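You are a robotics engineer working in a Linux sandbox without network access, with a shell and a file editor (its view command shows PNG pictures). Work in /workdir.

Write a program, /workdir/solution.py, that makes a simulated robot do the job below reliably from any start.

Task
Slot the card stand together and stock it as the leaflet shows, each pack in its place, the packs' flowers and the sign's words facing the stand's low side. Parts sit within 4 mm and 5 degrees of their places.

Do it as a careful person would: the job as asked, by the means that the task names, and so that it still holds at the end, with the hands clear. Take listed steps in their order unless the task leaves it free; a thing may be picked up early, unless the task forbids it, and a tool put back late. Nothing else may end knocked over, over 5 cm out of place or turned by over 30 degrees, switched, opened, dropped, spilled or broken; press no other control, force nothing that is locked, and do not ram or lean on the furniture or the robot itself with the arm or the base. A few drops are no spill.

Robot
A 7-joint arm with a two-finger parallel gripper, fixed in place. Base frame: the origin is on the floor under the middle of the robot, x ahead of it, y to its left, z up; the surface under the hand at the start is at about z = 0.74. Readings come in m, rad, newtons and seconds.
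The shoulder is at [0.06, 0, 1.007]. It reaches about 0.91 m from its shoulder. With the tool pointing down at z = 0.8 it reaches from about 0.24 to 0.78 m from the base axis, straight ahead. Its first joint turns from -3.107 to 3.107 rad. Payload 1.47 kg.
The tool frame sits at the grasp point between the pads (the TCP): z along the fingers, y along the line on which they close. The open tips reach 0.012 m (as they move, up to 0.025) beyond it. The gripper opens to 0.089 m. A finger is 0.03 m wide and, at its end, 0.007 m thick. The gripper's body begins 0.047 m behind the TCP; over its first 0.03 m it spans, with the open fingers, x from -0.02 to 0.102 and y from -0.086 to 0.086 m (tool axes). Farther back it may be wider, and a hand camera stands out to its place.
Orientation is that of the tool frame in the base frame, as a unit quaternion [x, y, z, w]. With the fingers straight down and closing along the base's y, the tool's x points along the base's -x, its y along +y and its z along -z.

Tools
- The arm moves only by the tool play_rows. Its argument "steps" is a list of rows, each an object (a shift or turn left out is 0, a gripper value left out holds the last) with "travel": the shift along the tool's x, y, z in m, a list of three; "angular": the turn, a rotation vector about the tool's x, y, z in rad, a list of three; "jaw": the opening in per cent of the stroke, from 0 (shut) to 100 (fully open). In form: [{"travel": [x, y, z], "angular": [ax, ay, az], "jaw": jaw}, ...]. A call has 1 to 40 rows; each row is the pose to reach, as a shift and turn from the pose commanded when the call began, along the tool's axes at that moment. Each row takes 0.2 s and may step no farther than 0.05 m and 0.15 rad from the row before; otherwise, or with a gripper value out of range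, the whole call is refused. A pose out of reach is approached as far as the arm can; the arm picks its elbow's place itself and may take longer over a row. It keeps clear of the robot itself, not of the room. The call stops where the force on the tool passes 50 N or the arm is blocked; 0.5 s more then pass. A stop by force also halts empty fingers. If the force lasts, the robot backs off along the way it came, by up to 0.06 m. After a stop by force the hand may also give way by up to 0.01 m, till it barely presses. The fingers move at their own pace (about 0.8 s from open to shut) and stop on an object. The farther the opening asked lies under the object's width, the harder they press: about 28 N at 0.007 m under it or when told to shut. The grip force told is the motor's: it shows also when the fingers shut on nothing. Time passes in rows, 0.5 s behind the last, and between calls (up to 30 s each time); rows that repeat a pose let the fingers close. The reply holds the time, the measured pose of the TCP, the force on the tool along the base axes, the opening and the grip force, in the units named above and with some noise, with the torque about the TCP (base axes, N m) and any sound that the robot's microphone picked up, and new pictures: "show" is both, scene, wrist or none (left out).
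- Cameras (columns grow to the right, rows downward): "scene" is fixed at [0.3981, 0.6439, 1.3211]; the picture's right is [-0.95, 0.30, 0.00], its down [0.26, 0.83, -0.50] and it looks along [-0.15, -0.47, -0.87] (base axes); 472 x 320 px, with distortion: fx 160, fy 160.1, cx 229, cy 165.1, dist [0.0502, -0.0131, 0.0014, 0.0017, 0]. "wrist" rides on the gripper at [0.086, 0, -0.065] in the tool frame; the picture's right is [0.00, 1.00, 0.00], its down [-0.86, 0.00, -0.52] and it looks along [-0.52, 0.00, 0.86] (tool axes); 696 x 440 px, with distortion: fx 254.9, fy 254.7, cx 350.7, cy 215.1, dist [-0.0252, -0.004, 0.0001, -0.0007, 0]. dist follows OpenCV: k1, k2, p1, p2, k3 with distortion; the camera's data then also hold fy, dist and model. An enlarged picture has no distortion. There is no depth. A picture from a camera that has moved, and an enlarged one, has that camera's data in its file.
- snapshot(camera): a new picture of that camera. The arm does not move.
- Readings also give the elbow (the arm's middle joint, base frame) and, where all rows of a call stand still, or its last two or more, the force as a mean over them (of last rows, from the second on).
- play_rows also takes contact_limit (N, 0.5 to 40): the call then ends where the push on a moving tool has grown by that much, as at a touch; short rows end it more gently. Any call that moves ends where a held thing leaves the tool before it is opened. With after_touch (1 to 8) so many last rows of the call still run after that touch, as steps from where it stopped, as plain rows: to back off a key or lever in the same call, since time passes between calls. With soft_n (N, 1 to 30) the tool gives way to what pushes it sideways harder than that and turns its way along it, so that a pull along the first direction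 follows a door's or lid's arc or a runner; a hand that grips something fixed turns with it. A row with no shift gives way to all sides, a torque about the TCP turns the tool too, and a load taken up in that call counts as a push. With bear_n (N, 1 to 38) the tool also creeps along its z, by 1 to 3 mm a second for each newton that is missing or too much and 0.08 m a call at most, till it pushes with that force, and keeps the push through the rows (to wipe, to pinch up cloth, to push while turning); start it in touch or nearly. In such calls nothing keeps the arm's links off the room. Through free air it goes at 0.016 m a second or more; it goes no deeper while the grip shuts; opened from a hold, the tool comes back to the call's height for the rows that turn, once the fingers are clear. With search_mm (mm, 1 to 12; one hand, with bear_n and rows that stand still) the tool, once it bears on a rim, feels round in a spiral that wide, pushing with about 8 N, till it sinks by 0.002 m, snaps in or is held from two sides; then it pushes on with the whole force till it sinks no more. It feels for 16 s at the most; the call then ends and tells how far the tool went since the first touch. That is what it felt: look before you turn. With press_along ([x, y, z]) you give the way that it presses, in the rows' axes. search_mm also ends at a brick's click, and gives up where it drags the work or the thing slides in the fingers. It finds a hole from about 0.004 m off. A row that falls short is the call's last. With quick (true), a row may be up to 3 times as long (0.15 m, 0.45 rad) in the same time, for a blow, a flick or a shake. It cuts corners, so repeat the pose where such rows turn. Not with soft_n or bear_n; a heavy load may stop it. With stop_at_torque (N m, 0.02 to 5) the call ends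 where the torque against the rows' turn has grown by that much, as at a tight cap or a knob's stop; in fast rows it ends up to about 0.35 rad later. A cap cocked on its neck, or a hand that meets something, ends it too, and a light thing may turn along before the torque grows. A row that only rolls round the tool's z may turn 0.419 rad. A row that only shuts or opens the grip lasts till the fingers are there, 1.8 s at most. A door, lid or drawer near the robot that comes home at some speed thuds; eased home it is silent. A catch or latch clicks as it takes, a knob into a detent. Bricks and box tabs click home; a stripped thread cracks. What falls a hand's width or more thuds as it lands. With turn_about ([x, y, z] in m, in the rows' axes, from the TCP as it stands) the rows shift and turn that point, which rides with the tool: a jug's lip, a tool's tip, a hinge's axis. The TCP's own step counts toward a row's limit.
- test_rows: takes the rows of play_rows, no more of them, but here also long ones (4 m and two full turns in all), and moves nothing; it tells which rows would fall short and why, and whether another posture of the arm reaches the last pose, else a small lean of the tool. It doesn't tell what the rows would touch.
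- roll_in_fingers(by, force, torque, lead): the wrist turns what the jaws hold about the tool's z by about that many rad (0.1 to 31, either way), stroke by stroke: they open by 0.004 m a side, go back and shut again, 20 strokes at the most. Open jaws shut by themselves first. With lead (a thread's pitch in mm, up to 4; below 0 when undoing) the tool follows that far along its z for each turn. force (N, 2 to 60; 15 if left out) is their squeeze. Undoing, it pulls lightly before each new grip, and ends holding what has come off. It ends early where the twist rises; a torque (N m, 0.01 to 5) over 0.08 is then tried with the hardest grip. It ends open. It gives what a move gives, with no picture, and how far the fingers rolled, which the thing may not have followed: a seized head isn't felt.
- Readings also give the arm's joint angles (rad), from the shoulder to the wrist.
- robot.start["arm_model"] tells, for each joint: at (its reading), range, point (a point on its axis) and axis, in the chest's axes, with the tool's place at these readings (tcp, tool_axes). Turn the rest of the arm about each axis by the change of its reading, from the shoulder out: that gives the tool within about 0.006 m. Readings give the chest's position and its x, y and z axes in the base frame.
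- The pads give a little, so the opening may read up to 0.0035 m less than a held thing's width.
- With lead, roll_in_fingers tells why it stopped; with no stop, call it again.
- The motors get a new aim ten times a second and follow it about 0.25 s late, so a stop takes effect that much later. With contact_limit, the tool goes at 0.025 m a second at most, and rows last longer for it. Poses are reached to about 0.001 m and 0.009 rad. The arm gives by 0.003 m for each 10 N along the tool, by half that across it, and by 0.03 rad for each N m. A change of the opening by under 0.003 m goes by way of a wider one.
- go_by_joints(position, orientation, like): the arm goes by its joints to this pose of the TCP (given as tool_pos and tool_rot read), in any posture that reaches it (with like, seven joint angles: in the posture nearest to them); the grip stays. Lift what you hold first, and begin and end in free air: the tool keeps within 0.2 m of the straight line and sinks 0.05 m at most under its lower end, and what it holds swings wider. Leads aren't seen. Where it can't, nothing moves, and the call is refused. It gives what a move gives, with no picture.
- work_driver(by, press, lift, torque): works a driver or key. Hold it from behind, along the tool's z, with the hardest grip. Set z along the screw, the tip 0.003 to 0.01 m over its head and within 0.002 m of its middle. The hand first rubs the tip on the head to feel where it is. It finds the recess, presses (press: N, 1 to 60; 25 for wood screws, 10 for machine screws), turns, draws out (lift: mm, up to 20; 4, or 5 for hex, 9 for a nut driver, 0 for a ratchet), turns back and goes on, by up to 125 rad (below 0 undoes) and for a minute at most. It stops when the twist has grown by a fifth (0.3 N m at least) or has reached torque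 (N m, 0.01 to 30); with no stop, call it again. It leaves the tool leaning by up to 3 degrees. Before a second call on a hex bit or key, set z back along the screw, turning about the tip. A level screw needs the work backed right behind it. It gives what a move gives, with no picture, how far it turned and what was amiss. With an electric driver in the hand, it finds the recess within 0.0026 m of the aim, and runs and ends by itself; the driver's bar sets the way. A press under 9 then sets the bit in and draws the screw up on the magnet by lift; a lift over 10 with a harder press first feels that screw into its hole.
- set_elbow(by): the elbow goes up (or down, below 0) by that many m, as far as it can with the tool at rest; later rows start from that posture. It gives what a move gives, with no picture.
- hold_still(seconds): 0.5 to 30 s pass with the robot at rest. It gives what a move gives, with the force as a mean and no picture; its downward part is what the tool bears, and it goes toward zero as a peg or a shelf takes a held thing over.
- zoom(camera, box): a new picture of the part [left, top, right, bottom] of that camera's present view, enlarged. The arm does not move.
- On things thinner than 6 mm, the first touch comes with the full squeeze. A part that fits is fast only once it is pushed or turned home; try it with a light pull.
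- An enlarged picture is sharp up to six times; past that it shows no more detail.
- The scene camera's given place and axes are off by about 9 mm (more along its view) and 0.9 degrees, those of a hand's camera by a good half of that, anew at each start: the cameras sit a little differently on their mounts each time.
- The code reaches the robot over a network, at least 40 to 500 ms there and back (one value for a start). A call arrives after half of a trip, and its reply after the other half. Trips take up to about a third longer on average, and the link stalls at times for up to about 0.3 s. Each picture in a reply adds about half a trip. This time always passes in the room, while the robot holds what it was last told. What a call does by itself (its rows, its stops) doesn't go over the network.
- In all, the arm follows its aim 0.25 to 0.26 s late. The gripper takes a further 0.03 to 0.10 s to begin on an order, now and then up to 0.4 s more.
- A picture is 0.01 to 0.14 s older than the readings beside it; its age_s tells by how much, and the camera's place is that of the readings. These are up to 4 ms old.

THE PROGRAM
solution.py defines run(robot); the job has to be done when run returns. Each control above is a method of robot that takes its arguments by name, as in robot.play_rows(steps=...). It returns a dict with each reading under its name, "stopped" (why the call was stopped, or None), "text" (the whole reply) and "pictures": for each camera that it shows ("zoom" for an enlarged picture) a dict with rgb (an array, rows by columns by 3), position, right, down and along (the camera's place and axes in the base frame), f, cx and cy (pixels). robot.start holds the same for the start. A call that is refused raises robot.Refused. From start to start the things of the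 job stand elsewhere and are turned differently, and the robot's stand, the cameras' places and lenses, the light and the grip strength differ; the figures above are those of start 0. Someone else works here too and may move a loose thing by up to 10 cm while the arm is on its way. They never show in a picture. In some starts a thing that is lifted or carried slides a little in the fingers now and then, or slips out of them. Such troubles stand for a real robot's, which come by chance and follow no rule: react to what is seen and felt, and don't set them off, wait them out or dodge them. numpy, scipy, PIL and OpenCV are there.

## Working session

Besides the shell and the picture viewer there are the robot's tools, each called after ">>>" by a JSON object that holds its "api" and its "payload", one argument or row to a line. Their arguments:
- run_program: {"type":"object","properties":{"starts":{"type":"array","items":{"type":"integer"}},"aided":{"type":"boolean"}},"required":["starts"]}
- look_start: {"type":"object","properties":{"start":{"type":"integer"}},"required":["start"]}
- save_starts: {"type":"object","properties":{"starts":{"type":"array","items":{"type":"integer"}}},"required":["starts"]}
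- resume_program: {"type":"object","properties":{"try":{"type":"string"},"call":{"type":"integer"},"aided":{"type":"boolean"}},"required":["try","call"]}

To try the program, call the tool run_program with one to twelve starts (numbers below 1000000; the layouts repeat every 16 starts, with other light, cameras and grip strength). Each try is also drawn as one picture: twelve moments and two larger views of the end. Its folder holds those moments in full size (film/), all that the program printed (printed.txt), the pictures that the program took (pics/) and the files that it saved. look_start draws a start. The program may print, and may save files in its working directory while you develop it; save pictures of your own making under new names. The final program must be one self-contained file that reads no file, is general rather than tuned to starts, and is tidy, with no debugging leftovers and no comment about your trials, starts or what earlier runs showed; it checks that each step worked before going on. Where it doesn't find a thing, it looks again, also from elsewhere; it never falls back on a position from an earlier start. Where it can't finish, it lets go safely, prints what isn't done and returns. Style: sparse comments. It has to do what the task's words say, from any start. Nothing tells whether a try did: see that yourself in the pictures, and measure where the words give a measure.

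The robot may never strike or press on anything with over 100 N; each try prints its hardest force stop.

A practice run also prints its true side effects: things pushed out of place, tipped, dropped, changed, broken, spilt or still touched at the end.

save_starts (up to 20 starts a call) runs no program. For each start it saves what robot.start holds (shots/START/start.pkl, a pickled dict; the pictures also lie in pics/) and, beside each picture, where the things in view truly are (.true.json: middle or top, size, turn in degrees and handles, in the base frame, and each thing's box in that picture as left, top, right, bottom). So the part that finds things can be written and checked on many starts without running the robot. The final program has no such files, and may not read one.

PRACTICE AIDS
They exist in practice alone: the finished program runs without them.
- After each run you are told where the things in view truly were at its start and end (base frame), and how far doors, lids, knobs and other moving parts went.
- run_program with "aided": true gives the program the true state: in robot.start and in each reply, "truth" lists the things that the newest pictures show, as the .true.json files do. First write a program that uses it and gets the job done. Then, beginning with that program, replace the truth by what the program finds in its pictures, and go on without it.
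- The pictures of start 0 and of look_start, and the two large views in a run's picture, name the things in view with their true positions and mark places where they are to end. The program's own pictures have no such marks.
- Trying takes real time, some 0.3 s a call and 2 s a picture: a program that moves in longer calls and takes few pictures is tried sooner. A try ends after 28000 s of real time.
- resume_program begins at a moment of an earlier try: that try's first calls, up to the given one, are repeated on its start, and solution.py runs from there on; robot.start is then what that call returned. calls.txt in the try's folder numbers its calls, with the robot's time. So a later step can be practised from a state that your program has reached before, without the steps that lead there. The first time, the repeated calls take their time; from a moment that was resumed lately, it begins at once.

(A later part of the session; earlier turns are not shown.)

```bash
cd /workdir && ls -la . src dev && wc -l src/* && cat dev/build.sh && cat src/a_geom.py
```

```text
.:
total 80
drwxr-xr-x  9 agent agent  4096 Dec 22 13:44 .
drwxr-xr-x 22 root  root   4096 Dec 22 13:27 ..
drwxr-xr-x  2 agent agent  4096 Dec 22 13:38 d0
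drwxr-xr-x  2 agent agent  4096 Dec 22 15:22 dev
drwxr-xr-x  2 agent agent  4096 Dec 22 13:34 pics
drwxr-xr-x 32 agent agent  4096 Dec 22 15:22 runs
drwxr-xr-x 18 agent agent  4096 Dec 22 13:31 shots
-rw-r--r--  1 agent agent 44641 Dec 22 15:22 solution.py
drwxr-xr-x  2 agent agent  4096 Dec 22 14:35 src
drwxr-xr-x  3 agent agent  4096 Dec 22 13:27 start0

dev:
total 88
drwxr-xr-x 2 agent agent 4096 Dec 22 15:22 .
drwxr-xr-x 9 agent agent 4096 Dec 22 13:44 ..
-rwxr-xr-x 1 agent agent  169 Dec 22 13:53 build.sh
-rw-r--r-- 1 agent agent 1649 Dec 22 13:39 cal0.py
-rw-r--r-- 1 agent agent  505 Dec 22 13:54 clr.py
-rw-r--r-- 1 agent agent  410 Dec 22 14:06 ed.py
-rw-r--r-- 1 agent agent 3448 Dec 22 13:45 gs.py
-rw-r--r-- 1 agent agent  871 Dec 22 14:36 lay.py
-rw-r--r-- 1 agent agent 2505 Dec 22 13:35 lib0.py
-rw-r--r-- 1 agent agent 1774 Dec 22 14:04 load.py
-rw-r--r-- 1 agent agent 3664 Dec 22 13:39 meas.py
-rw-r--r-- 1 agent agent  608 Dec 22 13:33 mont.py
-rw-r--r-- 1 agent agent  526 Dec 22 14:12 pics.py
-rwxr-xr-x 1 agent agent  272 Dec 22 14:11 rep.sh
-rw-r--r-- 1 agent agent  957 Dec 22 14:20 replay_survey.py
-rw-r--r-- 1 agent agent 1075 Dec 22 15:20 slip.py
-rw-r--r-- 1 agent agent  888 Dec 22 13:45 t.py
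-rw-r--r-- 1 agent agent 2693 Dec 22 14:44 tail_debug.py
-rw-r--r-- 1 agent agent 1669 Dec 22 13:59 tail_exp.py
-rw-r--r-- 1 agent agent 1859 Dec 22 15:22 tail_stand.py
-rw-r--r-- 1 agent agent 2088 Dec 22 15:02 tail_stat.py
-rw-r--r-- 1 agent agent 1585 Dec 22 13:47 tail_survey.py

src:
total 84
drwxr-xr-x 2 agent agent  4096 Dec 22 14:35 .
drwxr-xr-x 9 agent agent  4096 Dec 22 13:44 ..
-rw-r--r-- 1 agent agent 11247 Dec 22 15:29 a_geom.py
-rw-r--r-- 1 agent agent 20893 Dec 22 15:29 b_vision.py
-rw-r--r-- 1 agent agent  8202 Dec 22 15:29 c_arm.py
-rw-r--r-- 1 agent agent  3110 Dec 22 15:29 d_plan.py
-rw-r--r-- 1 agent agent  7128 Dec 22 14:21 e_scene.py
-rw-r--r-- 1 agent agent 14182 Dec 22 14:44 f_job.py
  299 src/a_geom.py
  419 src/b_vision.py
  181 src/c_arm.py
   75 src/d_plan.py
  151 src/e_scene.py
  277 src/f_job.py
 1402 total
#!/bin/bash
cd /workdir
cat src/[a-z]_*.py > solution.py
[ "$1" = final ] || cat dev/tail_debug.py >> solution.py
python3 -c "exec(open('/workdir/solution.py').read())"
"""Slots the card stand together and stocks it, in the leaflet's order.

Parts are found and measured by fitting their edge models to hand camera pictures.
Lengths are in mm. Stand axes: x from the low side to the back, y to the left, z up.
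"""
from copy import copy
from dataclasses import dataclass, replace
from functools import lru_cache
from itertools import islice, product

import cv2
import numpy as np
from scipy.optimize import least_squares, linear_sum_assignment
from scipy.spatial.transform import Rotation

X, Y, Z = np.eye(3)


# ---------------------------------------------------------------- poses

def pose(at=(0, 0, 0), turn=(0, 0, 0)):
    T = np.eye(4)
    T[:3, :3] = cv2.Rodrigues(np.array(turn, float))[0]
    T[:3, 3] = at
    return T


def frame(at, x, y, z):
    return pose(at, Rotation.from_matrix(np.column_stack([x, y, z])).as_rotvec())


def inverse(T):
    return np.linalg.inv(T)


def apply(T, points):
    return points @ T[:3, :3].T + T[:3, 3]


def turn_of(T):
    return Rotation.from_matrix(T[:3, :3]).as_rotvec()


def yaw_of(T):
    return np.arctan2(T[1, 0] - T[0, 1], T[0, 0] + T[1, 1])


def shifted(T, by):
    return pose(by) @ T


def norm(v):
    return np.linalg.norm(v, axis=-1)


def unit(v):
    return v / np.maximum(norm(v), 1e-9)[..., None]


def wrap(angle):
    return (angle + np.pi) % (2 * np.pi) - np.pi


def apart(A, B):
    return norm(A[:3, 3] - B[:3, 3]), norm(turn_of(inverse(A) @ B))


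def angle_between(a, b):
    return np.arccos(np.clip(a @ b, -1, 1))


def turning(a, b):
    """The shortest turn that takes one direction to the other."""
    axis = np.cross(a, b)
    return pose(turn=unit(axis if norm(axis) > 1e-6 else np.cross(a, (1, 1e-3, 0))) * angle_between(a, b))


def between(A, B, share):
    way = inverse(A) @ B
    return A @ pose(way[:3, 3] * share, turn_of(way) * share)


HALF_TURN = pose(turn=np.pi * Z)
FLIPS = [pose(), HALF_TURN, pose(turn=np.pi * X), pose(turn=np.pi * Y)]


# ---------------------------------------------------------------- the kit

class Shape:
    """A flat part: an outline with holes, drawn in two axes and extruded along the third."""

    GRID, MARGIN = 4, 30

    def __init__(self, name, axes, span, outline, holes=(), symmetric=True):
        self.name, self.symmetric, self.span = name, symmetric, span
        self.basis = np.array([{'x': X, 'y': Y, 'z': Z}[a] for a in axes])
        self.loops = [np.array(outline, float)] + [np.array(h[::-1], float) for h in holes]
        self.low = np.append(self.loops[0].min(0), span[0])
        self.high = np.append(self.loops[0].max(0), span[1])
        self.corners = np.array([[*p, s] for p in outline for s in span]) @ self.basis
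        self.middle = (self.low + self.high) / 2 @ self.basis
        self.size = (self.high - self.low) @ self.basis
        self.radius = norm(self.size) / 2
        self._make_distance_map()
        self._make_edge_points()

    def _make_distance_map(self):
        self.origin = self.low[:2] - self.MARGIN
        columns, rows = ((self.high[:2] + self.MARGIN - self.origin) * self.GRID).astype(int)
        solid = np.zeros((rows, columns), np.uint8)
        cv2.fillPoly(solid, [np.round((p - self.origin) * self.GRID).astype(np.int32)
                             for p in self.loops], 1)
        self.map = (cv2.distanceTransform(1 - solid, cv2.DIST_L2, 5)
                    - cv2.distanceTransform(solid, cv2.DIST_L2, 5) + solid) / self.GRID
        balance = np.argwhere(solid).mean(0)[::-1] / self.GRID + self.origin
        self.centroid = np.append(balance, np.mean(self.span)) @ self.basis

    def _make_edge_points(self):
        edges = []
        for loop in self.loops:
            ring = np.column_stack([loop, np.zeros(len(loop))])
            ahead = np.roll(ring, -1, 0)
            outward = np.cross(unit(ahead - ring), Z)
            for a, b, n, before in zip(ring, ahead, outward, np.roll(outward, 1, 0)):
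                for level, face in zip(self.span, (-Z, Z)):
                    edges.append((a + level * Z, b + level * Z, n, face, loop is self.loops[0]))
                if np.cross(before, n)[2] > 0:
                    edges.append((a + self.span[0] * Z, a + self.span[1] * Z, before, n,
                                  loop is self.loops[0]))
        self.long_edges = np.array([e[:2] for e in edges if norm(e[1] - e[0]) > 25]) @ self.basis
        rows = []
        for a, b, first, second, outer in edges:
            length = norm(b - a)
            count = int(np.ceil(min(length / 1.2, 3 + length / 5)))
            for s in (np.arange(count) + 0.5) / count:
                rows.append([*(a + s * (b - a)), *unit(b - a), *first, *second, outer])
        rows = np.array(rows)
        self.points, self.tangents, self.first, self.second = (
            rows[:, i:i + 3] @ self.basis for i in (0, 3, 6, 9))
        self.outer = rows[:, 12] > 0

    def _planar_distance(self, q):
        cell = np.rint((q[..., :2] - self.origin) * self.GRID).astype(int)
        rows, columns = self.map.shape
        return self.map[cell[..., 1].clip(0, rows - 1), cell[..., 0].clip(0, columns - 1)]

    def distance(self, points):
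        q = points @ self.basis.T
        a = self._planar_distance(q)
        b = np.maximum(self.span[0] - q[..., 2], q[..., 2] - self.span[1])
        return np.where((a > 0) & (b > 0), np.hypot(a, b), np.maximum(a, b))

    def hides(self, points, eye):
        q = points @ self.basis.T
        way = eye @ self.basis.T - q + 1e-9
        a, b = (self.low + 0.15 - q) / way, (self.high - 0.15 - q) / way
        enter = np.maximum(np.minimum(a, b).max(1), 0)
        leave = np.minimum(np.maximum(a, b).min(1), 1)
        hit = enter < leave
        s = enter[hit, None] + (leave - enter)[hit, None] * np.linspace(0, 1, 24)
        inside = self._planar_distance(q[hit, None] + s[..., None] * way[hit, None]) < -0.1
        hit[hit] = inside.any(1)
        return hit


def rectangle(width, height, x=0.0, y=0.0):
    return [(x + i * width / 2, y + j * height / 2) for i, j in ((-1, -1), (1, -1), (1, 1), (-1, 1))]


def mirrored(half):
    return half + [(-a, b) for a, b in half[::-1]]


def crest(right, left, top, bevel):
    return [(right, top - bevel), (right - bevel, top), (left + bevel, top), (left, top - bevel)]


def slab(length, width, top, bottom=0, x=0, y=0):
    return Shape('fixture', 'xyz', (bottom, top), rectangle(length, width, x, y))


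def side_outline():
    line = [(-52, 0), (52, 0)] + crest(52, 41.25, 102, 1.5) + [(41.25, 88)]
    for middle, step, slot in ((26, 102, 58), (0, 72, 28), (-26, 42, 28)):
        tread = crest(middle + 10.75, middle - 10.75, step, 1.5)
        tab = [(middle + 5, step)] + crest(middle + 5, middle - 5, step + 33, 2) + [(middle - 5, step)]
        line += [(middle + 10.75, step - 14)] + tread[:2] + tab + tread[2:] + [(middle - 10.75, slot)]
    return line + [(-41.25, 28)] + crest(-41.25, -52, 42, 1.5)


def panel_outline(height):
    notch = [(77.65, 0), (80.15, 2.5), (80.15, 10), (86.85, 10), (86.85, 2.5), (89.35, 0)]
    return mirrored(notch + [(100, 0), (100, height - 5), (95, height)])


FOOT = Shape('foot', 'xyz', (0, 16), rectangle(146, 210, -9),
             [rectangle(105, 7, 0, 83.5), rectangle(105, 7, 0, -83.5), rectangle(5, 133, -69)],
             symmetric=False)
SIDE = Shape('side', 'xzy', (-3, 3), side_outline(), symmetric=False)
SHELF = Shape('shelf', 'xyz', (0, 9), rectangle(20.6, 196),
              [rectangle(11, 7, 0, y) for y in (-83.5, 0, 83.5)])
TALL_PANEL = Shape('tall panel', 'yzx', (-2, 2), panel_outline(91))
LOW_PANEL = Shape('low panel', 'yzx', (-2, 2), panel_outline(61))
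DIVIDER = Shape('divider', 'xzy', (-3, 3),
                mirrored([(3.5, 0), (5, 1.5), (5, 9), (9.5, 9), (9.5, 54), (5.5, 58)]))
PACK = Shape('pack', 'yzx', (-9, 9), rectangle(74, 105, 0, 52.5), symmetric=False)
SIGN = Shape('sign', 'yzx', (-2, 2), mirrored([(66, 0), (66, 42), (63, 45)]), symmetric=False)

PANEL_RACK = [slab(38, 16, 18, y=y) for y in (-50, 50)]
RACKS = {PACK: [slab(55, 95, 15)], TALL_PANEL: PANEL_RACK, SIDE: [slab(124, 46, 18.5)],
         SHELF: [slab(46, 10, 6, y=y) for y in (-50, 50)], LOW_PANEL: PANEL_RACK,
         SIGN: [slab(24, 148, 13)], DIVIDER: [slab(28, 45, 11)]}


@dataclass(eq=False)
class Body:
    shape: Shape
    pose: np.ndarray
    colour: str = ''
    support: float = 0.0
    riders: tuple = ()

    @property
    def middle(self):
        return apply(self.pose, self.shape.middle)

    @property
    def corners(self):
        return apply(self.pose, self.shape.corners)

    @property
    def points(self):
        return apply(self.pose, self.shape.points)

    def distance(self, points):
        return self.shape.distance(apply(inverse(self.pose), points))

    def flipped(self, flip):
        return replace(self, pose=self.pose @ pose(self.shape.middle) @ flip @ pose(-self.shape.middle))


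def in_sight(points, eye, bodies):
    seen = np.ones(len(points), bool)
    for body in bodies:
        if seen.any():
            back = inverse(body.pose)
            seen[seen] = ~body.shape.hides(apply(back, points[seen]), apply(back, eye))
    return seen


# ---------------------------------------------------------------- the hand

FULL_GAP = 88.9
CAMERA = frame((86, 0, -65), Y, (-0.856, 0, -0.517), (-0.517, 0, 0.856))
CLEAR_RAY = unit(np.array([-0.28, 0, 0.96]))
FINGER_BLOCKS = [((-12, 12), (0, 6.5), (-3, 0)), ((-15.5, 15.5), (0, 6.5), (-39, -3)),
                 ((-8, 8), (6, 13), (-39, -7)), ((-13, 13), (2, 17), (-50, -39)),
                 ((-13, 13), (2, 26), (-70, -53)), ((-8, 8), (4, 38), (-70, -57)),
                 ((-8, 8), (38, 51), (-75, -60))]
BODY_BLOCKS = [((-25, 25), (-48, 48), (-80, -47)), ((-37, 37), (-48, 48), (-160, -80)),
               ((-66, -36), (-16, 16), (-120, -78)), ((70, 108), (-22, 22), (-98, -62))]
WRIST_BLOCK = ((-48, 48), (-48, 48), (-300, -160))
PAD = np.array([(x, 0, z) for x in np.arange(-15, 16) for z in np.arange(-30, 1) if abs(x) <= 12 - z], float)


def tip_reach(gap):
    return np.sqrt(55 ** 2 - (gap / 2 - 9) ** 2) - 29.5


def block_points(block, spacing):
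    axes = [np.linspace(a, b, int((b - a) / spacing) + 2) for a, b in block]
    points = np.stack(np.meshgrid(*axes), -1).reshape(-1, 3)
    return points[((points == points.min(0)) | (points == points.max(0))).any(1)]


def finger_blocks(gap, spacing):
    return [(block_points(block, spacing) + (0, gap / 2, tip_reach(gap))) * (1, side, 1)
            for block in FINGER_BLOCKS for side in (1, -1)]


@lru_cache(maxsize=64)
def hand_points(gap):
    return np.vstack(finger_blocks(gap, 4) + [block_points(b, 7) for b in BODY_BLOCKS]
                     + [block_points(WRIST_BLOCK, 14)])


def hand_at(at, camera_side, lean):
    """Tool pose that points down, leaning away from the camera's side by so many degrees."""
    c, s = np.cos(np.radians(lean)), np.sin(np.radians(lean))
    x, z = camera_side * c + Z * s, camera_side * s - Z * c
    return frame(at, x, np.cross(z, x), z)


def heading(angle):
    return np.array([np.cos(angle), np.sin(angle), 0.0])


def viewpoint(target, camera_side, lean, distance):
    return hand_at(target, camera_side, lean) @ pose(-CAMERA[:3, 3] - distance * CLEAR_RAY)
```

```bash
cd /workdir && cat src/b_vision.py
```

```text
# ---------------------------------------------------------------- vision

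LENS_SPREAD = np.array([6, 6, 12, 0.01, 0.01, 0.01, 0.001])


def smooth(image, sigma):
    return cv2.GaussianBlur(image, (0, 0), sigma)


def edge_map(rgb, valid):
    """Edges of about equal weight, as doubled gradient angles in two channels."""
    soft = smooth(rgb, 0.8)
    gx, gy = (cv2.Sobel(soft, cv2.CV_32F, *d, scale=1 / 8) for d in ((1, 0), (0, 1)))
    ones = np.ones(3, np.float32)
    xx, yy, xy = (gx * gx) @ ones, (gy * gy) @ ones, (gx * gy) @ ones
    weight = valid / (0.6 * (xx + yy) + 0.6 * smooth(xx + yy, 1.5) + 25)
    return np.dstack([(xx - yy) * weight, 2 * xy * weight]).astype(np.float32)


class Lens:
    """What the hand camera's given place and focal length are off by."""

    def __init__(self):
        self.correct(np.zeros(7))

    def correct(self, error):
        self.error, self.pose, self.stretch = error, pose(error[:3], error[3:6]), 1 + error[6]


class View:
    def __init__(self, picture, gap, lens):
        self.rgb = picture['rgb'].astype(np.float32)
        self.given = frame(np.array(picture['position']) * 1000,
                           picture['right'], picture['down'], picture['along'])
        self.tool = self.given @ inverse(CAMERA)
        self.given_f = picture['f']
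        self.centre = np.array([picture['cx'], picture['cy']]) - 0.5
        self.size = np.array(self.rgb.shape[1::-1])
        self.lens = lens
        self.free = self._free_of_fingers(gap)
        self._edges = {}

    @property
    def pose(self):
        return self.given @ self.lens.pose

    @property
    def eye(self):
        return self.pose[:3, 3]

    @property
    def f(self):
        return self.given_f * self.lens.stretch

    def _free_of_fingers(self, gap):
        free = np.zeros(self.rgb.shape[:2], np.uint8)
        free[3:-3, 3:-3] = 1
        rim = 1.0 if self.lens.error.any() else 10.0
        for block in finger_blocks(gap, 99) + [block_points(BODY_BLOCKS[0], 99)]:
            hull = cv2.convexHull(self.project(apply(self.tool, block)).clip(-9999, 9999).astype(np.int32))
            cv2.fillConvexPoly(free, hull, 0)
            cv2.polylines(free, [hull], True, 0, int(rim * self.f / 50) + 1)
        return free

    def local(self, points):
        return (points - self.eye) @ self.pose[:3, :3]

    def project(self, points):
        q = self.local(points)
        return self.centre + self.f * q[..., :2] / np.maximum(q[..., 2:], 1.0)

    def lift_to(self, pixels, heights):
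        rays = np.insert((pixels - self.centre) / self.f, 2, 1, axis=-1) @ self.pose[:3, :3].T
        return self.eye + rays * ((heights - self.eye[2]) / rays[..., 2])[..., None]

    def scale_at(self, point):
        return self.f / max(self.local(point)[2], 40.0)

    def cell(self, pixels):
        i = np.rint(pixels).clip(0, self.size - 1).astype(int)
        return i[..., 1], i[..., 0]

    def sees(self, points, bodies):
        seen = self.free[self.cell(self.project(points))] > 0
        seen[seen] = in_sight(points[seen], self.eye, bodies)
        return seen

    def edges(self, blur):
        level = max(0, int(round(2 * np.log2(max(blur, 1.0)))))
        if not self._edges:
            self._edges[None] = edge_map(self.rgb, self.free)
        if level not in self._edges:
            self._edges[level] = smooth(self._edges[None], 2 ** (level / 2)) * 2 ** (level / 2)
        return self._edges[level]

    def edge_along(self, pixels, t, blur):
        e = self.edges(blur)[self.cell(pixels)]
        return e[..., 0] * (t[..., 1] ** 2 - t[..., 0] ** 2) - e[..., 1] * 2 * t[..., 0] * t[..., 1]

    def match(self, points, tangents, poses, blur):
        """How well the edge points lie on the picture's edges, for each pose."""
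        turns = poses[:, :3, :3].transpose(0, 2, 1)
        world = points @ turns + poses[:, None, :3, 3]
        pixels = self.project(world)
        along = unit(self.project(world + tangents @ turns) - pixels)
        return self.edge_along(pixels, along, blur * self.scale_at(world[0].mean(0))).mean(1)

    def without(self, bodies):
        """A copy that is blind along the edges of these bodies."""
        rest = copy(self)
        rest.free, rest._edges = self.free.copy(), {}
        for body in bodies:
            seen = Sighting(body, self, bodies)
            dashes = seen.points[:, None] + seen.tangents[:, None] * [[-2], [2]]
            cv2.polylines(rest.free, list(np.rint(self.project(apply(body.pose, dashes))).astype(np.int32)),
                          False, 0, 3)
        return rest

    def nearest_edges(self, pixels, normals, reach):
        """Offset to the likeliest edge along each normal, and that edge's contrast."""
        half = np.ceil(reach.max() * 1.5) + 1
        steps = np.arange(-half, half + 0.1, 0.5)
        along = normals[:, ::-1] * (1, -1)
        profile = 0
        for k in (-1.5, -0.5, 0.5, 1.5):
            at = (pixels + k * along)[:, None] + steps[:, None] * normals[:, None]
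            profile = profile + cv2.remap(self.rgb, at.astype(np.float32), None, cv2.INTER_CUBIC,
                                          borderMode=cv2.BORDER_REPLICATE) / 4
        slope = norm(profile[:, 3:] - profile[:, :-3]) / 1.5
        a, b, c = slope[:, :-2], slope[:, 1:-1], slope[:, 2:]
        offsets = steps[2:-3] + 0.25 + 0.25 * (a - c) / np.minimum(a - 2 * b + c, -1e-6)
        merit = ((b >= a) & (b > c)) * b ** 0.7 * np.exp(-0.5 * (offsets / reach[:, None]) ** 2)
        best = np.arange(len(b)), merit.argmax(1)
        return offsets[best].clip(-half, half), b[best] * (merit[best] > 0)


class Sighting:
    """The edge points of one body, and of those that ride on it, that one view shows."""

    def __init__(self, body, view, others, floor=-np.inf):
        self.view, rows = view, []
        for member in (body, *body.riders):
            shape, world = member.shape, member.points
            to_eye = unit(apply(inverse(member.pose), view.eye) - shape.points)
            facing = np.maximum((to_eye * shape.first).sum(1), (to_eye * shape.second).sum(1))
            keep = (facing > 0.08) & (world[:, 2] > floor)
            keep[keep] = view.sees(world[keep], [member] + [b for b in others if b is not member])
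            into = inverse(body.pose) @ member.pose
            rows.append((apply(into, shape.points[keep]), shape.tangents[keep] @ into[:3, :3].T,
                         np.where(shape.outer[keep], 1.0, 0.15)))
        self.points, self.tangents, self.weights = map(np.concatenate, zip(*rows))

    def scores(self, poses, blur):
        pick = slice(None, None, len(self.points) // 250 + 1)
        return len(self.points) * np.concatenate(
            [self.view.match(self.points[pick], self.tangents[pick], poses[i:i + 2000], blur)
             for i in range(0, len(poses), 2000)])

    def measure(self, T, reach):
        """Pixel misfits, their weights, and their derivatives by the body's and the lens's errors."""
        view = self.view
        world = apply(T, self.points)
        q, pixels = view.local(world), view.project(world)
        normals = unit(view.project(world + self.tangents @ T[:3, :3].T) - pixels)[:, ::-1] * (1, -1)
        scale = view.f / np.maximum(q[:, 2], 20)
        window = (reach * scale).clip(1.0, 25)
        misfit, contrast = view.nearest_edges(pixels, normals, window)
        slant = (normals * q[:, :2]).sum(1) / q[:, 2]
        pull = scale[:, None] * np.column_stack([normals, -slant])
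        on_body = pull @ view.pose[:3, :3].T @ T[:3, :3]
        slopes = np.column_stack([on_body, np.cross(self.points, on_body),
                                  -pull, -np.cross(q, pull), view.f * slant])
        clear = ((contrast - 3) / 6).clip(0, 1)
        spread = 0.6 + 0.15 * scale
        weights = self.weights * clear / spread ** 2 / (1 + (2 * misfit / window) ** 2) ** 2
        hits = clear * (abs(misfit) < 0.6 + 0.45 * scale)
        return misfit, weights, slopes, hits


def sightings_of(body, views, others, floor):
    found = [Sighting(body, view, others, floor) for view in views]
    return [s for s in found if len(s.points) >= 8]


def perturbed(T, twists, pivot):
    moves = np.tile(np.eye(4), (len(twists), 1, 1))
    moves[:, :3, :3] = Rotation.from_rotvec(twists[:, 3:]).as_matrix()
    moves[:, :3, 3] = twists[:, :3] + pivot - moves[:, :3, :3] @ pivot
    return T @ moves


def search(body, views, others, spread, floor=-np.inf, pivot=np.zeros(3), count=700, seeds=None):
    """Moves the body to the pose within about the spread whose edges match best."""
    sightings = sightings_of(body, views, others, floor)
    if not sightings:
        return
    random = np.random.default_rng(0)
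    spread = np.array(spread, float)
    best, blur = np.zeros((1, 6)) if seeds is None else seeds, spread[:3].max() / 3
    for share in (1, 0.35, 0.12) if seeds is None else (1, 1, 0.35, 0.12):
        twists = best[random.integers(len(best), size=count)] + random.normal(size=(count, 6)) * spread * share
        twists = np.vstack([best, twists])
        poses = perturbed(body.pose, twists, pivot)
        order = np.argsort(-sum(s.scores(poses, blur * share ** 0.7) for s in sightings))
        best = twists[order[:count // 60]]
    body.pose = poses[order[0]]


def fit(body, views, others, spread, floor=-np.inf, pivot=np.zeros(3), prior=None,
        reaches=(1.5, 1.0, 0.7, 0.5, 0.5)):
    """Refines the body's pose and notes what share of its edges the views bear out."""
    prior = body.pose if prior is None else prior
    about = np.eye(6)
    about[:3, 3:] = np.cross(pivot, np.eye(3))
    stiffness = about.T @ np.diag(1 / np.array(spread, float) ** 2) @ about
    sightings = sightings_of(body, views, others, floor)
    body.support = 0.0
    if not sightings:
        return body.support
    for reach in reaches:
        misfit, weights, slopes, hits = map(
            np.concatenate, zip(*(s.measure(body.pose, reach) for s in sightings)))
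        slopes, off = slopes[:, :6], inverse(prior) @ body.pose
        step = np.linalg.solve(slopes.T * weights @ slopes + stiffness,
                               slopes.T @ (weights * misfit) - stiffness @ np.r_[off[:3, 3], turn_of(off)])
        body.pose = body.pose @ pose(step[:3], step[3:])
    shares = np.concatenate([s.weights for s in sightings])
    body.support = hits @ shares / (shares.sum() + 2 * len(views) + 2)
    return body.support


def reconcile(lens, body, views, poses):
    """Sets the lens's errors and the body's pose so as to explain the pose that each view gave."""
    corners, first = body.shape.corners, body.pose
    seen = [view.project(apply(T, corners)) for view, T in zip(views, poses)]

    def misfit(x):
        lens.correct(x[:7].copy())
        body.pose = first @ pose(x[7:10], x[10:])
        return np.r_[np.ravel([view.project(body.corners) for view in views]) - np.ravel(seen),
                     0.1 * x[:7] / LENS_SPREAD]

    misfit(least_squares(misfit, np.zeros(13), x_scale='jac').x)


def calibrate(lens, bodies, views, floors, reaches):
    """Fits the lens's errors together with the poses of bodies that stand upright."""
    count = len(bodies)
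    stiffness = 1 / np.r_[np.tile([20, 20, 20, 0.01, 0.01, 0.1], count), LENS_SPREAD] ** 2
    for reach in reaches:
        matrix, pull = np.diag(stiffness), np.zeros(6 * count + 7)
        pull[-7:] = -stiffness[-7:] * lens.error
        for k, (body, floor) in enumerate(zip(bodies, floors)):
            index = np.r_[6 * k:6 * k + 6, -7:0]
            pull[index[3:5]] = stiffness[3:5] * np.cross(Z, body.pose[2, :3])[:2]
            for sighting in sightings_of(body, views, bodies, floor):
                misfit, weights, slopes, _ = sighting.measure(body.pose, reach)
                weights = weights / max(1.0, reach) ** 2
                matrix[np.ix_(index, index)] += slopes.T * weights @ slopes
                pull[index] += slopes.T @ (weights * misfit)
        step = np.linalg.solve(matrix, pull)
        for k, body in enumerate(bodies):
            body.pose = body.pose @ pose(step[6 * k:6 * k + 3], step[6 * k + 3:6 * k + 6])
        lens.correct(lens.error + step[-7:])


class EdgeField:
    """Edges on which several views agree, sampled on level planes over a patch of the table."""

    CELL = 2.0

    def __init__(self, views, patch, half_sizes):
        self.views = views
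        self.origin = patch @ pose((-half_sizes[0], -half_sizes[1], 0))
        self.cells = tuple(int(2 * h / self.CELL) for h in half_sizes)
        self._levels = {}

    def level(self, height):
        if height not in self._levels:
            self._levels[height] = self._gather(height)
        return self._levels[height]

    def _gather(self, height):
        fine = (self.cells[0] * 2, self.cells[1] * 2)
        grid = np.meshgrid(*(np.arange(n, dtype=np.float32) * self.CELL for n in self.cells))
        total = np.zeros((4, *self.cells[::-1]), np.float32)
        for view in self.views:
            plane = inverse(view.pose) @ self.origin @ pose(height * Z)
            lens = np.array([[view.f, 0, view.centre[0]], [0, view.f, view.centre[1]], [0, 0, 1]])
            warp = lens @ (plane[:3][:, [0, 1, 3]] * (self.CELL / 2, self.CELL / 2, 1))
            valid = cv2.warpPerspective(view.free, warp, fine, flags=cv2.WARP_INVERSE_MAP)
            x, y, w, h = cv2.boundingRect(valid[::2, ::2].copy())
            if min(w, h) < 4:
                continue
            crop = np.s_[y:y + h, x:x + w]
            rgb = cv2.warpPerspective(view.rgb, warp @ [[1, 0, 2 * x], [0, 1, 2 * y], [0, 0, 1]],
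                                      (2 * w, 2 * h), flags=cv2.WARP_INVERSE_MAP | cv2.INTER_LINEAR,
                                      borderMode=cv2.BORDER_REPLICATE)
            valid = valid[2 * y:2 * (y + h), 2 * x:2 * (x + w)]
            e = (smooth(edge_map(rgb, valid), 1.0) * valid[..., None])[::2, ::2]
            eye = apply(inverse(self.origin), view.eye)
            dx, dy = grid[0][crop] - float(eye[0]), grid[1][crop] - float(eye[1])
            upright = (e[..., 0] * (dy * dy - dx * dx) - e[..., 1] * 2 * dx * dy) / (dx * dx + dy * dy + 900)
            total[:, y:y + h, x:x + w] += (e[..., 0], e[..., 1], upright, valid[::2, ::2])
        return total[:3] / (total[3] + 1)

    def candidates(self, shape, rest, floor, count):
        """The best matching poses of a shape that rests so on the table, at any place and yaw."""
        points, tangents = apply(rest, shape.points), shape.tangents @ rest[:3, :3].T
        up = np.maximum(shape.first @ rest[2, :3], shape.second @ rest[2, :3]) > 0.9
        upright = (abs(tangents[:, 2]) > 0.9) & (np.ptp(points[:, 2]) > 30)
        use = np.flatnonzero((up | upright) & (points[:, 2] > floor))
        use = use[np.linspace(0, len(use) - 1, min(len(use), 90)).astype(int)]
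        heights = np.where(upright, np.round(points[:, 2] / 15 - 0.2) * 15, np.round(points[:, 2]))
        levels = [self.level(heights[i]) for i in use]
        pad = int(norm(points[:, :2]).max() / self.CELL) + 2
        columns, rows = self.cells
        best, best_yaw = np.zeros((2, rows, columns), np.float32)
        full = np.pi if shape in (PACK, SIGN) or shape.symmetric else 2 * np.pi
        full = full if rest[2, 2] > 0.9 else 2 * np.pi
        for yaw in np.linspace(0, full, int(full * pad / 1.5), endpoint=False):
            turn = pose(turn=yaw * Z)
            offsets = pad - np.rint(apply(turn, points[use]) / self.CELL).astype(int)
            score = np.zeros((rows + 2 * pad, columns + 2 * pad), np.float32)
            for (i, j, _), t, level in zip(offsets, apply(turn, tangents[use]), levels):
                score[j:j + rows, i:i + columns] += level[2] if abs(t[2]) > 0.9 else cv2.addWeighted(
                    level[0], t[1] ** 2 - t[0] ** 2, level[1], -2 * t[0] * t[1], 0)
            score = score[pad:-pad, pad:-pad]
            best_yaw[score > best] = yaw
            np.maximum(best, score, out=best)
        js, is_ = np.nonzero((best == cv2.dilate(best, np.ones((7, 7), np.uint8))) & (best > 0))
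        order = np.argsort(-best[js, is_])[:count]
        return [self.origin @ pose((i * self.CELL, j * self.CELL, 0), best_yaw[j, i] * Z) @ rest
                for i, j in zip(is_[order], js[order])]


def lines_in_space(views, heights, longest, within):
    """Straight edges that several views agree on, as pairs of ends, the surest first."""
    detector, found = cv2.createLineSegmentDetector(), []
    shares = np.linspace(0.05, 0.95, 7, dtype=np.float32)[:, None]
    for view in views:
        segments = [detector.detect(view.rgb[..., channel].astype(np.uint8))[0] for channel in (0, 2)]
        a, b = np.concatenate([s for s in segments if s is not None]).reshape(-1, 2, 2).transpose(1, 0, 2)
        strength = view.edge_along(a[:, None] + shares * (b - a)[:, None], unit(b - a)[:, None], 1).mean(1)
        merit = strength * (strength > 0.3) * norm(b - a) * within(view.lift_to((a + b) / 2, heights[0]))
        for k in np.argsort(-merit)[:min(70, (merit > 6).sum())]:
            ends = [view.lift_to(end, heights) for end in (a[k], b[k])]
            i, j = np.nonzero(norm(ends[0][:, None] - ends[1]) < longest)
            score = np.zeros(len(i))
            for other in sorted(views, key=lambda v: norm(v.eye - ends[0][0]))[:6]:
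                if other is not view:
                    p, q = other.project(ends[0])[i, None], other.project(ends[1])[j, None]
                    score += other.edge_along(p + shares * (q - p), unit(q - p), 1).mean(1).clip(0) ** 2
            if len(score) and score.max() > 0.35:
                best = score.argmax()
                found.append((score[best] * merit[k] ** 0.5, ends[0][i[best]], ends[1][j[best]]))
    return [np.array(line[1:]) for line in sorted(found, key=lambda line: -line[0])]


def poses_along(shape, line, views, floor, count):
    """The best matching poses, with scores, that lay one of the shape's edges on the line."""
    poses = []
    for (p, q), edge, order in product((line, line[::-1]), shape.long_edges, (1, -1)):
        a, b = edge[::order]
        if norm(b - a) > 0.8 * norm(q - p):
            twists = np.outer(np.radians(np.arange(0, 360, 6)), np.r_[0, 0, 0, unit(b - a)])
            poses.append(perturbed(pose(p) @ turning(unit(b - a), unit(q - p)) @ pose(-a), twists, a))
    poses = np.concatenate(poses or [np.zeros((0, 4, 4))])
    poses = poses[(poses[:, 2, :3] @ shape.corners.T).min(1) + poses[:, 2, 3] > floor]
    if not len(poses):
        return []
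    pick = np.flatnonzero(shape.outer)[::shape.outer.sum() // 60 + 1]
    scores = sum(view.match(shape.points[pick], shape.tangents[pick], poses, 2.5)
                 for view in sorted(views, key=lambda v: norm(v.eye - line[0]))[:5])
    return [(scores[k], poses[k]) for k in np.argsort(-scores)[:count]]


class Watch:
    """A close-up of a part's corner as it was grasped, which tells later whether it has slid."""

    def __init__(self, body, view, others, axis):
        self.in_hand, self.axis = inverse(view.tool) @ body.pose, axis
        self.sighting = Sighting(body, view, others)
        self.misfit, _, _, hits = self.sighting.measure(body.pose, 0.5)
        self.clear = hits > 0.9
        self.width = body.shape.size @ axis

    def has_slid(self, view, others):
        sighting, T = copy(self.sighting), view.tool @ self.in_hand
        sighting.view = view
        if not self.clear.any():
            return False
        misfit, weights, slopes, _ = sighting.measure(T, 0.5)
        watched = self.clear & view.sees(apply(T, sighting.points), others)
        drift = (misfit - self.misfit) / norm(slopes[:, :3])
        across = watched & (abs(sighting.tangents @ self.axis) > 0.9)
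        if across.sum() > 2 and ((abs(drift) < 0.3) & (weights > 0))[across].mean() < 0.4:
            return True
        outward = drift * np.sign(slopes[:, :3] @ self.axis * (sighting.points @ self.axis))
        flanks = [watched & ~across & (weights > 0) & (side * sighting.points @ self.axis > 0.49 * self.width)
                  for side in (1, -1)]
        return (min(flank.sum() for flank in flanks) > 3
                and abs(sum(np.median(outward[flank]) for flank in flanks)) > 0.17 + 0.007 * self.width)


def colours_on(body, points, normal, view, others):
    """Colours of those points of one face that the view shows and does not overexpose."""
    world = apply(body.pose, points)
    seen = view.sees(world, [b for b in others if b is not body])
    seen &= unit(view.eye - world) @ body.pose[:3, :3] @ normal > 0.2
    colours = view.rgb[view.cell(view.project(world[seen]))]
    return colours[colours.max(1) < 250]


def tint_of(rgb):
    """Colour without brightness, as a complex number whose angle is the hue."""
    return np.log(rgb + 8) @ np.exp(2j * np.pi / 3 * np.arange(3))
```

```bash
cd /workdir && cat src/c_arm.py src/d_plan.py
```

```text
# ---------------------------------------------------------------- the arm

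class Setback(Exception):
    """A step did not work out."""


class Kinematics:
    def __init__(self, start):
        model, chest = start['arm_model'], np.array(start['chest position'])
        self.rest = np.array(model['at'])
        self.axes = unit(np.array(model['axis']))
        self.points = (np.array(model['point']) + chest) * 1000
        self.tool = frame((np.array(model['tcp']) + chest) * 1000, *model['tool_axes'])
        self.low, self.high = np.array(model['range']).T + [[0.04], [-0.04]]
        self.low[1] = -0.9  # keeps the elbow off the robot's body
        self.shoulder = self.points[0]

    def bearing(self, point):
        return np.arctan2(*(point - self.shoulder)[1::-1])

    def swing(self, T):
        """How far the camera's side is turned from pointing away from the robot."""
        return wrap(np.arctan2(T[1, 0] + T[0, 1], T[0, 0] - T[1, 1]) - self.bearing(T[:3, 3]))

    def _forward(self, joints):
        T, axes, points = np.eye(4), [], []
        for axis, point, angle in zip(self.axes, self.points, joints - self.rest):
            axes.append(T[:3, :3] @ axis)
            points.append(apply(T, point))
            link = pose(turn=axis * angle)
            link[:3, 3] = point - link[:3, :3] @ point
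            T = T @ link
        T = T @ self.tool
        return T, np.vstack([np.cross(axes, T[:3, 3] - points).T / 300, np.transpose(axes)])

    def solve(self, T, bent_back=False):
        """Joint angles with the elbow up that reach the pose, or None."""
        joints = np.array([self.bearing(T[:3, 3]), 0.3, 0, 1.8, 0, 1.0, -self.swing(T)])
        ease, low = np.array([1, 1, 0.3, 1, 1, 1, 1]), self.low.copy()
        if bent_back:
            joints[5] = -0.6
        else:
            low[5] = 0.3
        for _ in range(70):
            reached, slopes = self._forward(joints)
            error = np.r_[(T - reached)[:3, 3] / 300, turn_of(T @ inverse(reached))]
            if norm(error) < 1e-3:
                return joints
            slopes = slopes * ease
            step = ease * (slopes.T @ np.linalg.solve(slopes @ slopes.T + 2e-3 * np.eye(6), error))
            joints = np.clip(joints + step / max(1, 2 * norm(step)), low, self.high)
        return None

    def posture(self, T):
        joints = self.solve(T)
        return self.solve(T, bent_back=True) if joints is None else joints

    def reaches(self, *poses):
        return all(self.posture(T) is not None for T in poses)

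    def reaches_easily(self, *poses):
        return all(self.solve(T) is not None for T in poses)


class Arm:
    def __init__(self, robot):
        self.robot, self.reply = robot, robot.start
        self.kinematics = Kinematics(robot.start)
        self.lens = Lens()
        self.camera = robot.start['pictures']['wrist']
        self.biases = []
        self._view_of(self.camera)
        self.aim = self.pose

    def _read_pose(self):
        return pose(np.array(self.reply['tool_pos']) * 1000,
                    Rotation.from_quat(self.reply['tool_rot']).as_rotvec())

    @property
    def pose(self):
        """The tool's pose, reckoned like the places of the hand camera."""
        read, bias = self._read_pose(), np.mean(self.biases[-12:], axis=0)
        T = pose(turn=bias[3:]) @ read
        T[:3, 3] = read[:3, 3] + bias[:3]
        return T

    @property
    def gap(self):
        return self.reply['finger_gap'] * 1000

    def _view_of(self, picture):
        view, read = View(picture, self.gap, self.lens), self._read_pose()
        self.biases.append(np.r_[(view.tool - read)[:3, 3], turn_of(view.tool @ inverse(read))])
        return view

    def picture(self, points=None, margin=8.0):
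        """An enlarged picture that takes in as many of the points as the camera does."""
        size = np.array(self.camera['rgb'].shape[1::-1])
        low, high = np.zeros(2), size
        if points is not None:
            q = apply(inverse(self.pose @ CAMERA @ self.lens.pose), points)
            depth = np.maximum(q[:, 2:], 30)
            pixels = (self.camera['cx'], self.camera['cy']) + self.camera['f'] * q[:, :2] / depth
            rim = margin * self.camera['f'] / depth
            low, high = (pixels - rim).min(0).clip(0, size), (pixels + rim).max(0).clip(0, size)
            half = np.maximum(high - low, size / 6) / 2
            middle = ((low + high) / 2).clip(half, size - half)
            low, high = middle - half, middle + half
        reply = self.robot.zoom(camera='wrist', box=[int(v) for v in (*low, *high)])
        return self._view_of(reply['pictures']['zoom'])

    def _note_aim(self, aim):
        """The joints move in steps, so single readings scatter round the commanded pose."""
        distance, angle = apart(aim, self.pose)
        self.aim = between(aim, self.pose, 0.3 if distance < 4 and angle < 0.02 else 1.0)

    def move(self, *waypoints, pace=40.0, gap=None, limit=None, rest=2):
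        """Passes through the poses at so many mm a row; tells whether it got to the end."""
        path = [self.aim]
        for goal in waypoints:
            count = int(max(np.divide(apart(path[-1], goal), (pace, 0.13)))) + 1
            path += [between(path[-1], goal, k / count) for k in range(1, count + 1)]
        path += path[-1:] * rest
        jaw = {} if gap is None else {'jaw': float(np.clip(100 * gap / FULL_GAP, 0, 100))}
        options = {} if limit is None else {'contact_limit': limit}
        while len(path) > 1:
            back, rows = inverse(path[0]), []
            for T in path[1:41]:
                rows.append({'travel': ((back @ T)[:3, 3] / 1000).tolist(),
                             'angular': turn_of(back @ T).tolist(), **jaw})
                if norm(rows[-1]['angular']) > 2.9:
                    break
            self.reply = self.robot.play_rows(steps=rows, **options)
            if self.reply['stopped'] or np.dot(apart(self.pose, path[len(rows)]), (1, 100)) > 12:
                passed = [between(a, b, k / 8) for a, b in zip(path, path[1:]) for k in range(9)]
                self._note_aim(min(passed, key=lambda T: np.dot(apart(T, self.pose), (1, 100))))
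                return False
            path = path[len(rows):]
        self._note_aim(path[0])
        return True

    def set_gap(self, gap):
        self.move(gap=gap, rest=2)

    def is_contorted(self):
        joints = self.kinematics.solve(self.aim)
        return joints is None or (abs(joints - self.reply['joint angles']) > [0.7] * 4 + [1.3] * 3).any()

    def take_posture(self, goal):
        joints = self.kinematics.posture(goal)
        if joints is None:
            return False
        try:
            self.reply = self.robot.go_by_joints(
                position=(goal[:3, 3] / 1000).tolist(), like=joints.tolist(),
                orientation=Rotation.from_matrix(goal[:3, :3]).as_quat().tolist())
        except self.robot.Refused:
            return False
        self._note_aim(goal)
        return not self.reply['stopped']

    def arc_to(self, end, up):
        """Poses round the robot that keep the wrist in its range and this tool axis near upright."""
        k, begin = self.kinematics, self.aim
        tilts = [Rotation.align_vectors(T[:3, :3] @ up, Z)[0].as_rotvec() for T in (begin, end)]
        upright, last_upright = (pose(turn=-tilt) @ T for tilt, T in zip(tilts, (begin, end)))
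        wrist = self.reply['joint angles'][6]
        round_base = wrap(k.bearing(end[:3, 3]) - k.bearing(begin[:3, 3]))
        spin = round_base + k.swing(end) + wrist - wrap(k.swing(begin) + wrist)
        spin += wrap(yaw_of(last_upright @ inverse(upright)) - spin)
        first = begin[:3, 3] - k.shoulder
        last = apply(pose(turn=-round_base * Z), end[:3, 3] - k.shoulder)
        count = int(max(apart(begin, end)[0] / 36, abs(spin) / 0.24)) + 1
        poses = []
        for s in np.linspace(0, 1, count + 1):
            T = pose(turn=(1 - s) * tilts[0] + s * tilts[1]) @ pose(turn=s * spin * Z) @ upright
            T[:3, 3] = k.shoulder + apply(pose(turn=s * round_base * Z), first + s * (last - first))
            poses.append(T)
        return poses


# ---------------------------------------------------------------- the leaflet

@dataclass
class Grip:
    """How an upright part is held for fitting, in its own axes."""
    tip: tuple
    camera_side: np.ndarray
    leans: tuple
    slack: float
    watched: list

    @property
    def axis(self):
        return abs(np.cross(self.camera_side, Z))

    def mirrored(self):
        flip = np.array([1, -1, 1])
        return replace(self, tip=self.tip * flip, camera_side=self.camera_side * flip, watched=self.watched * flip)

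    def tool(self, lean, width):
        return hand_at(self.tip, self.camera_side, lean) @ pose(-tip_reach(width) * Z)


@dataclass
class Step:
    """A part's seat in the stand, and the offsets from it that the part passes on its way in.

    At the height `halt` it is checked for having caught at one end. Where the hand has no room
    to go all the way, it is let go at the height `drop`, bowed forward by `bow` degrees.
    """
    name: str
    shape: Shape
    seat: tuple
    way: list
    colour: str = ''
    halt: float = 0.0
    drop: float = 0.0
    bow: float = 0.0
    part: Body = None
    moves: int = 0

    def seat_on(self, foot):
        return foot.pose @ pose(self.seat + SLOT_FLOOR * Z)


SLOT_FLOOR = 2.5
GRIPS = {SIDE: Grip((26, 0, 89), X, (0, 10), 8, [(50, 0, 102), (52, 0, 0)]),
         SHELF: Grip((0, 0, 0), Y, (15, 7), 9, [(0, 90, 9)]),
         TALL_PANEL: Grip((0, 0, 73), Y, (25, 35, 10, 40), 8, [(0, 93, 91)]),
         LOW_PANEL: Grip((0, 0, 50), Y, (0, 8), 3, [(0, -90, 61)]),
         DIVIDER: Grip((-7.5, 0, 44), X, (8, 0), 6, [(9.5, 0, 40)]),
         PACK: Grip((0, 5, 80), -Y, (0, 15, 30, 40), 7, [(0, -33, 105)]),
         SIGN: Grip((0, 54, 32), -Y, (40,), 3, [(0, -60, 45)])}
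HUES = {'pink': -10, 'green': 80, 'yellow': 49, 'blue': -150, 'purple': -68, 'orange': 33}
TIERS = (('front', 'pink', 'green'), ('middle', 'yellow', 'blue'), ('back', 'purple', 'orange'))


def leaflet():
    steps = [Step(f'{name} side', SIDE, (0, y, 0), [(0, 0, 21)])
             for name, y in (('left', 83.5), ('right', -83.5))]
    tiers = [(name, colours, 26 * i - 26, 30 * i + 42) for i, (name, *colours) in enumerate(TIERS)]
    steps += [Step(f'{name} shelf', SHELF, (x, 0, z), [(0, 0, 38)], halt=28) for name, _, x, z in tiers]
    for name, _, x, z in tiers:
        way = [(2, 0, 28)] if name == 'back' else [(-2.5, 0, 57), (0.7, 0, 50), (0.7, 0, 28)]
        steps.append(Step(f'{name} tall panel', TALL_PANEL, (x + 13, 0, z - 23.3), way + [(0, 0, 20)]))
    steps.append(Step('low panel', LOW_PANEL, (-39, 0, 18.7), [(-2, 0, 28), (0, 0, 20)], drop=10, bow=2.5))
    steps += [Step(f'{name} divider', DIVIDER, (x, 0, z + 0.5), [(-2, 0, 50), (0, 0, 36), (0, 0, 14)])
              for name, _, x, z in tiers]
    for _, colours, x, z in tiers:
        steps += [Step(f'{colour} pack', PACK, (x, 41.75 * side, z + 9),
                       [(-2.5, 2.5 * side, 42), (0, -0.8 * side, 34)], colour)
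                  for colour, side in zip(colours, (1, -1))]
    return steps + [Step('sign', SIGN, (-69, 0, 0), [(0, 0, 21)], drop=10, bow=3.5)]
```

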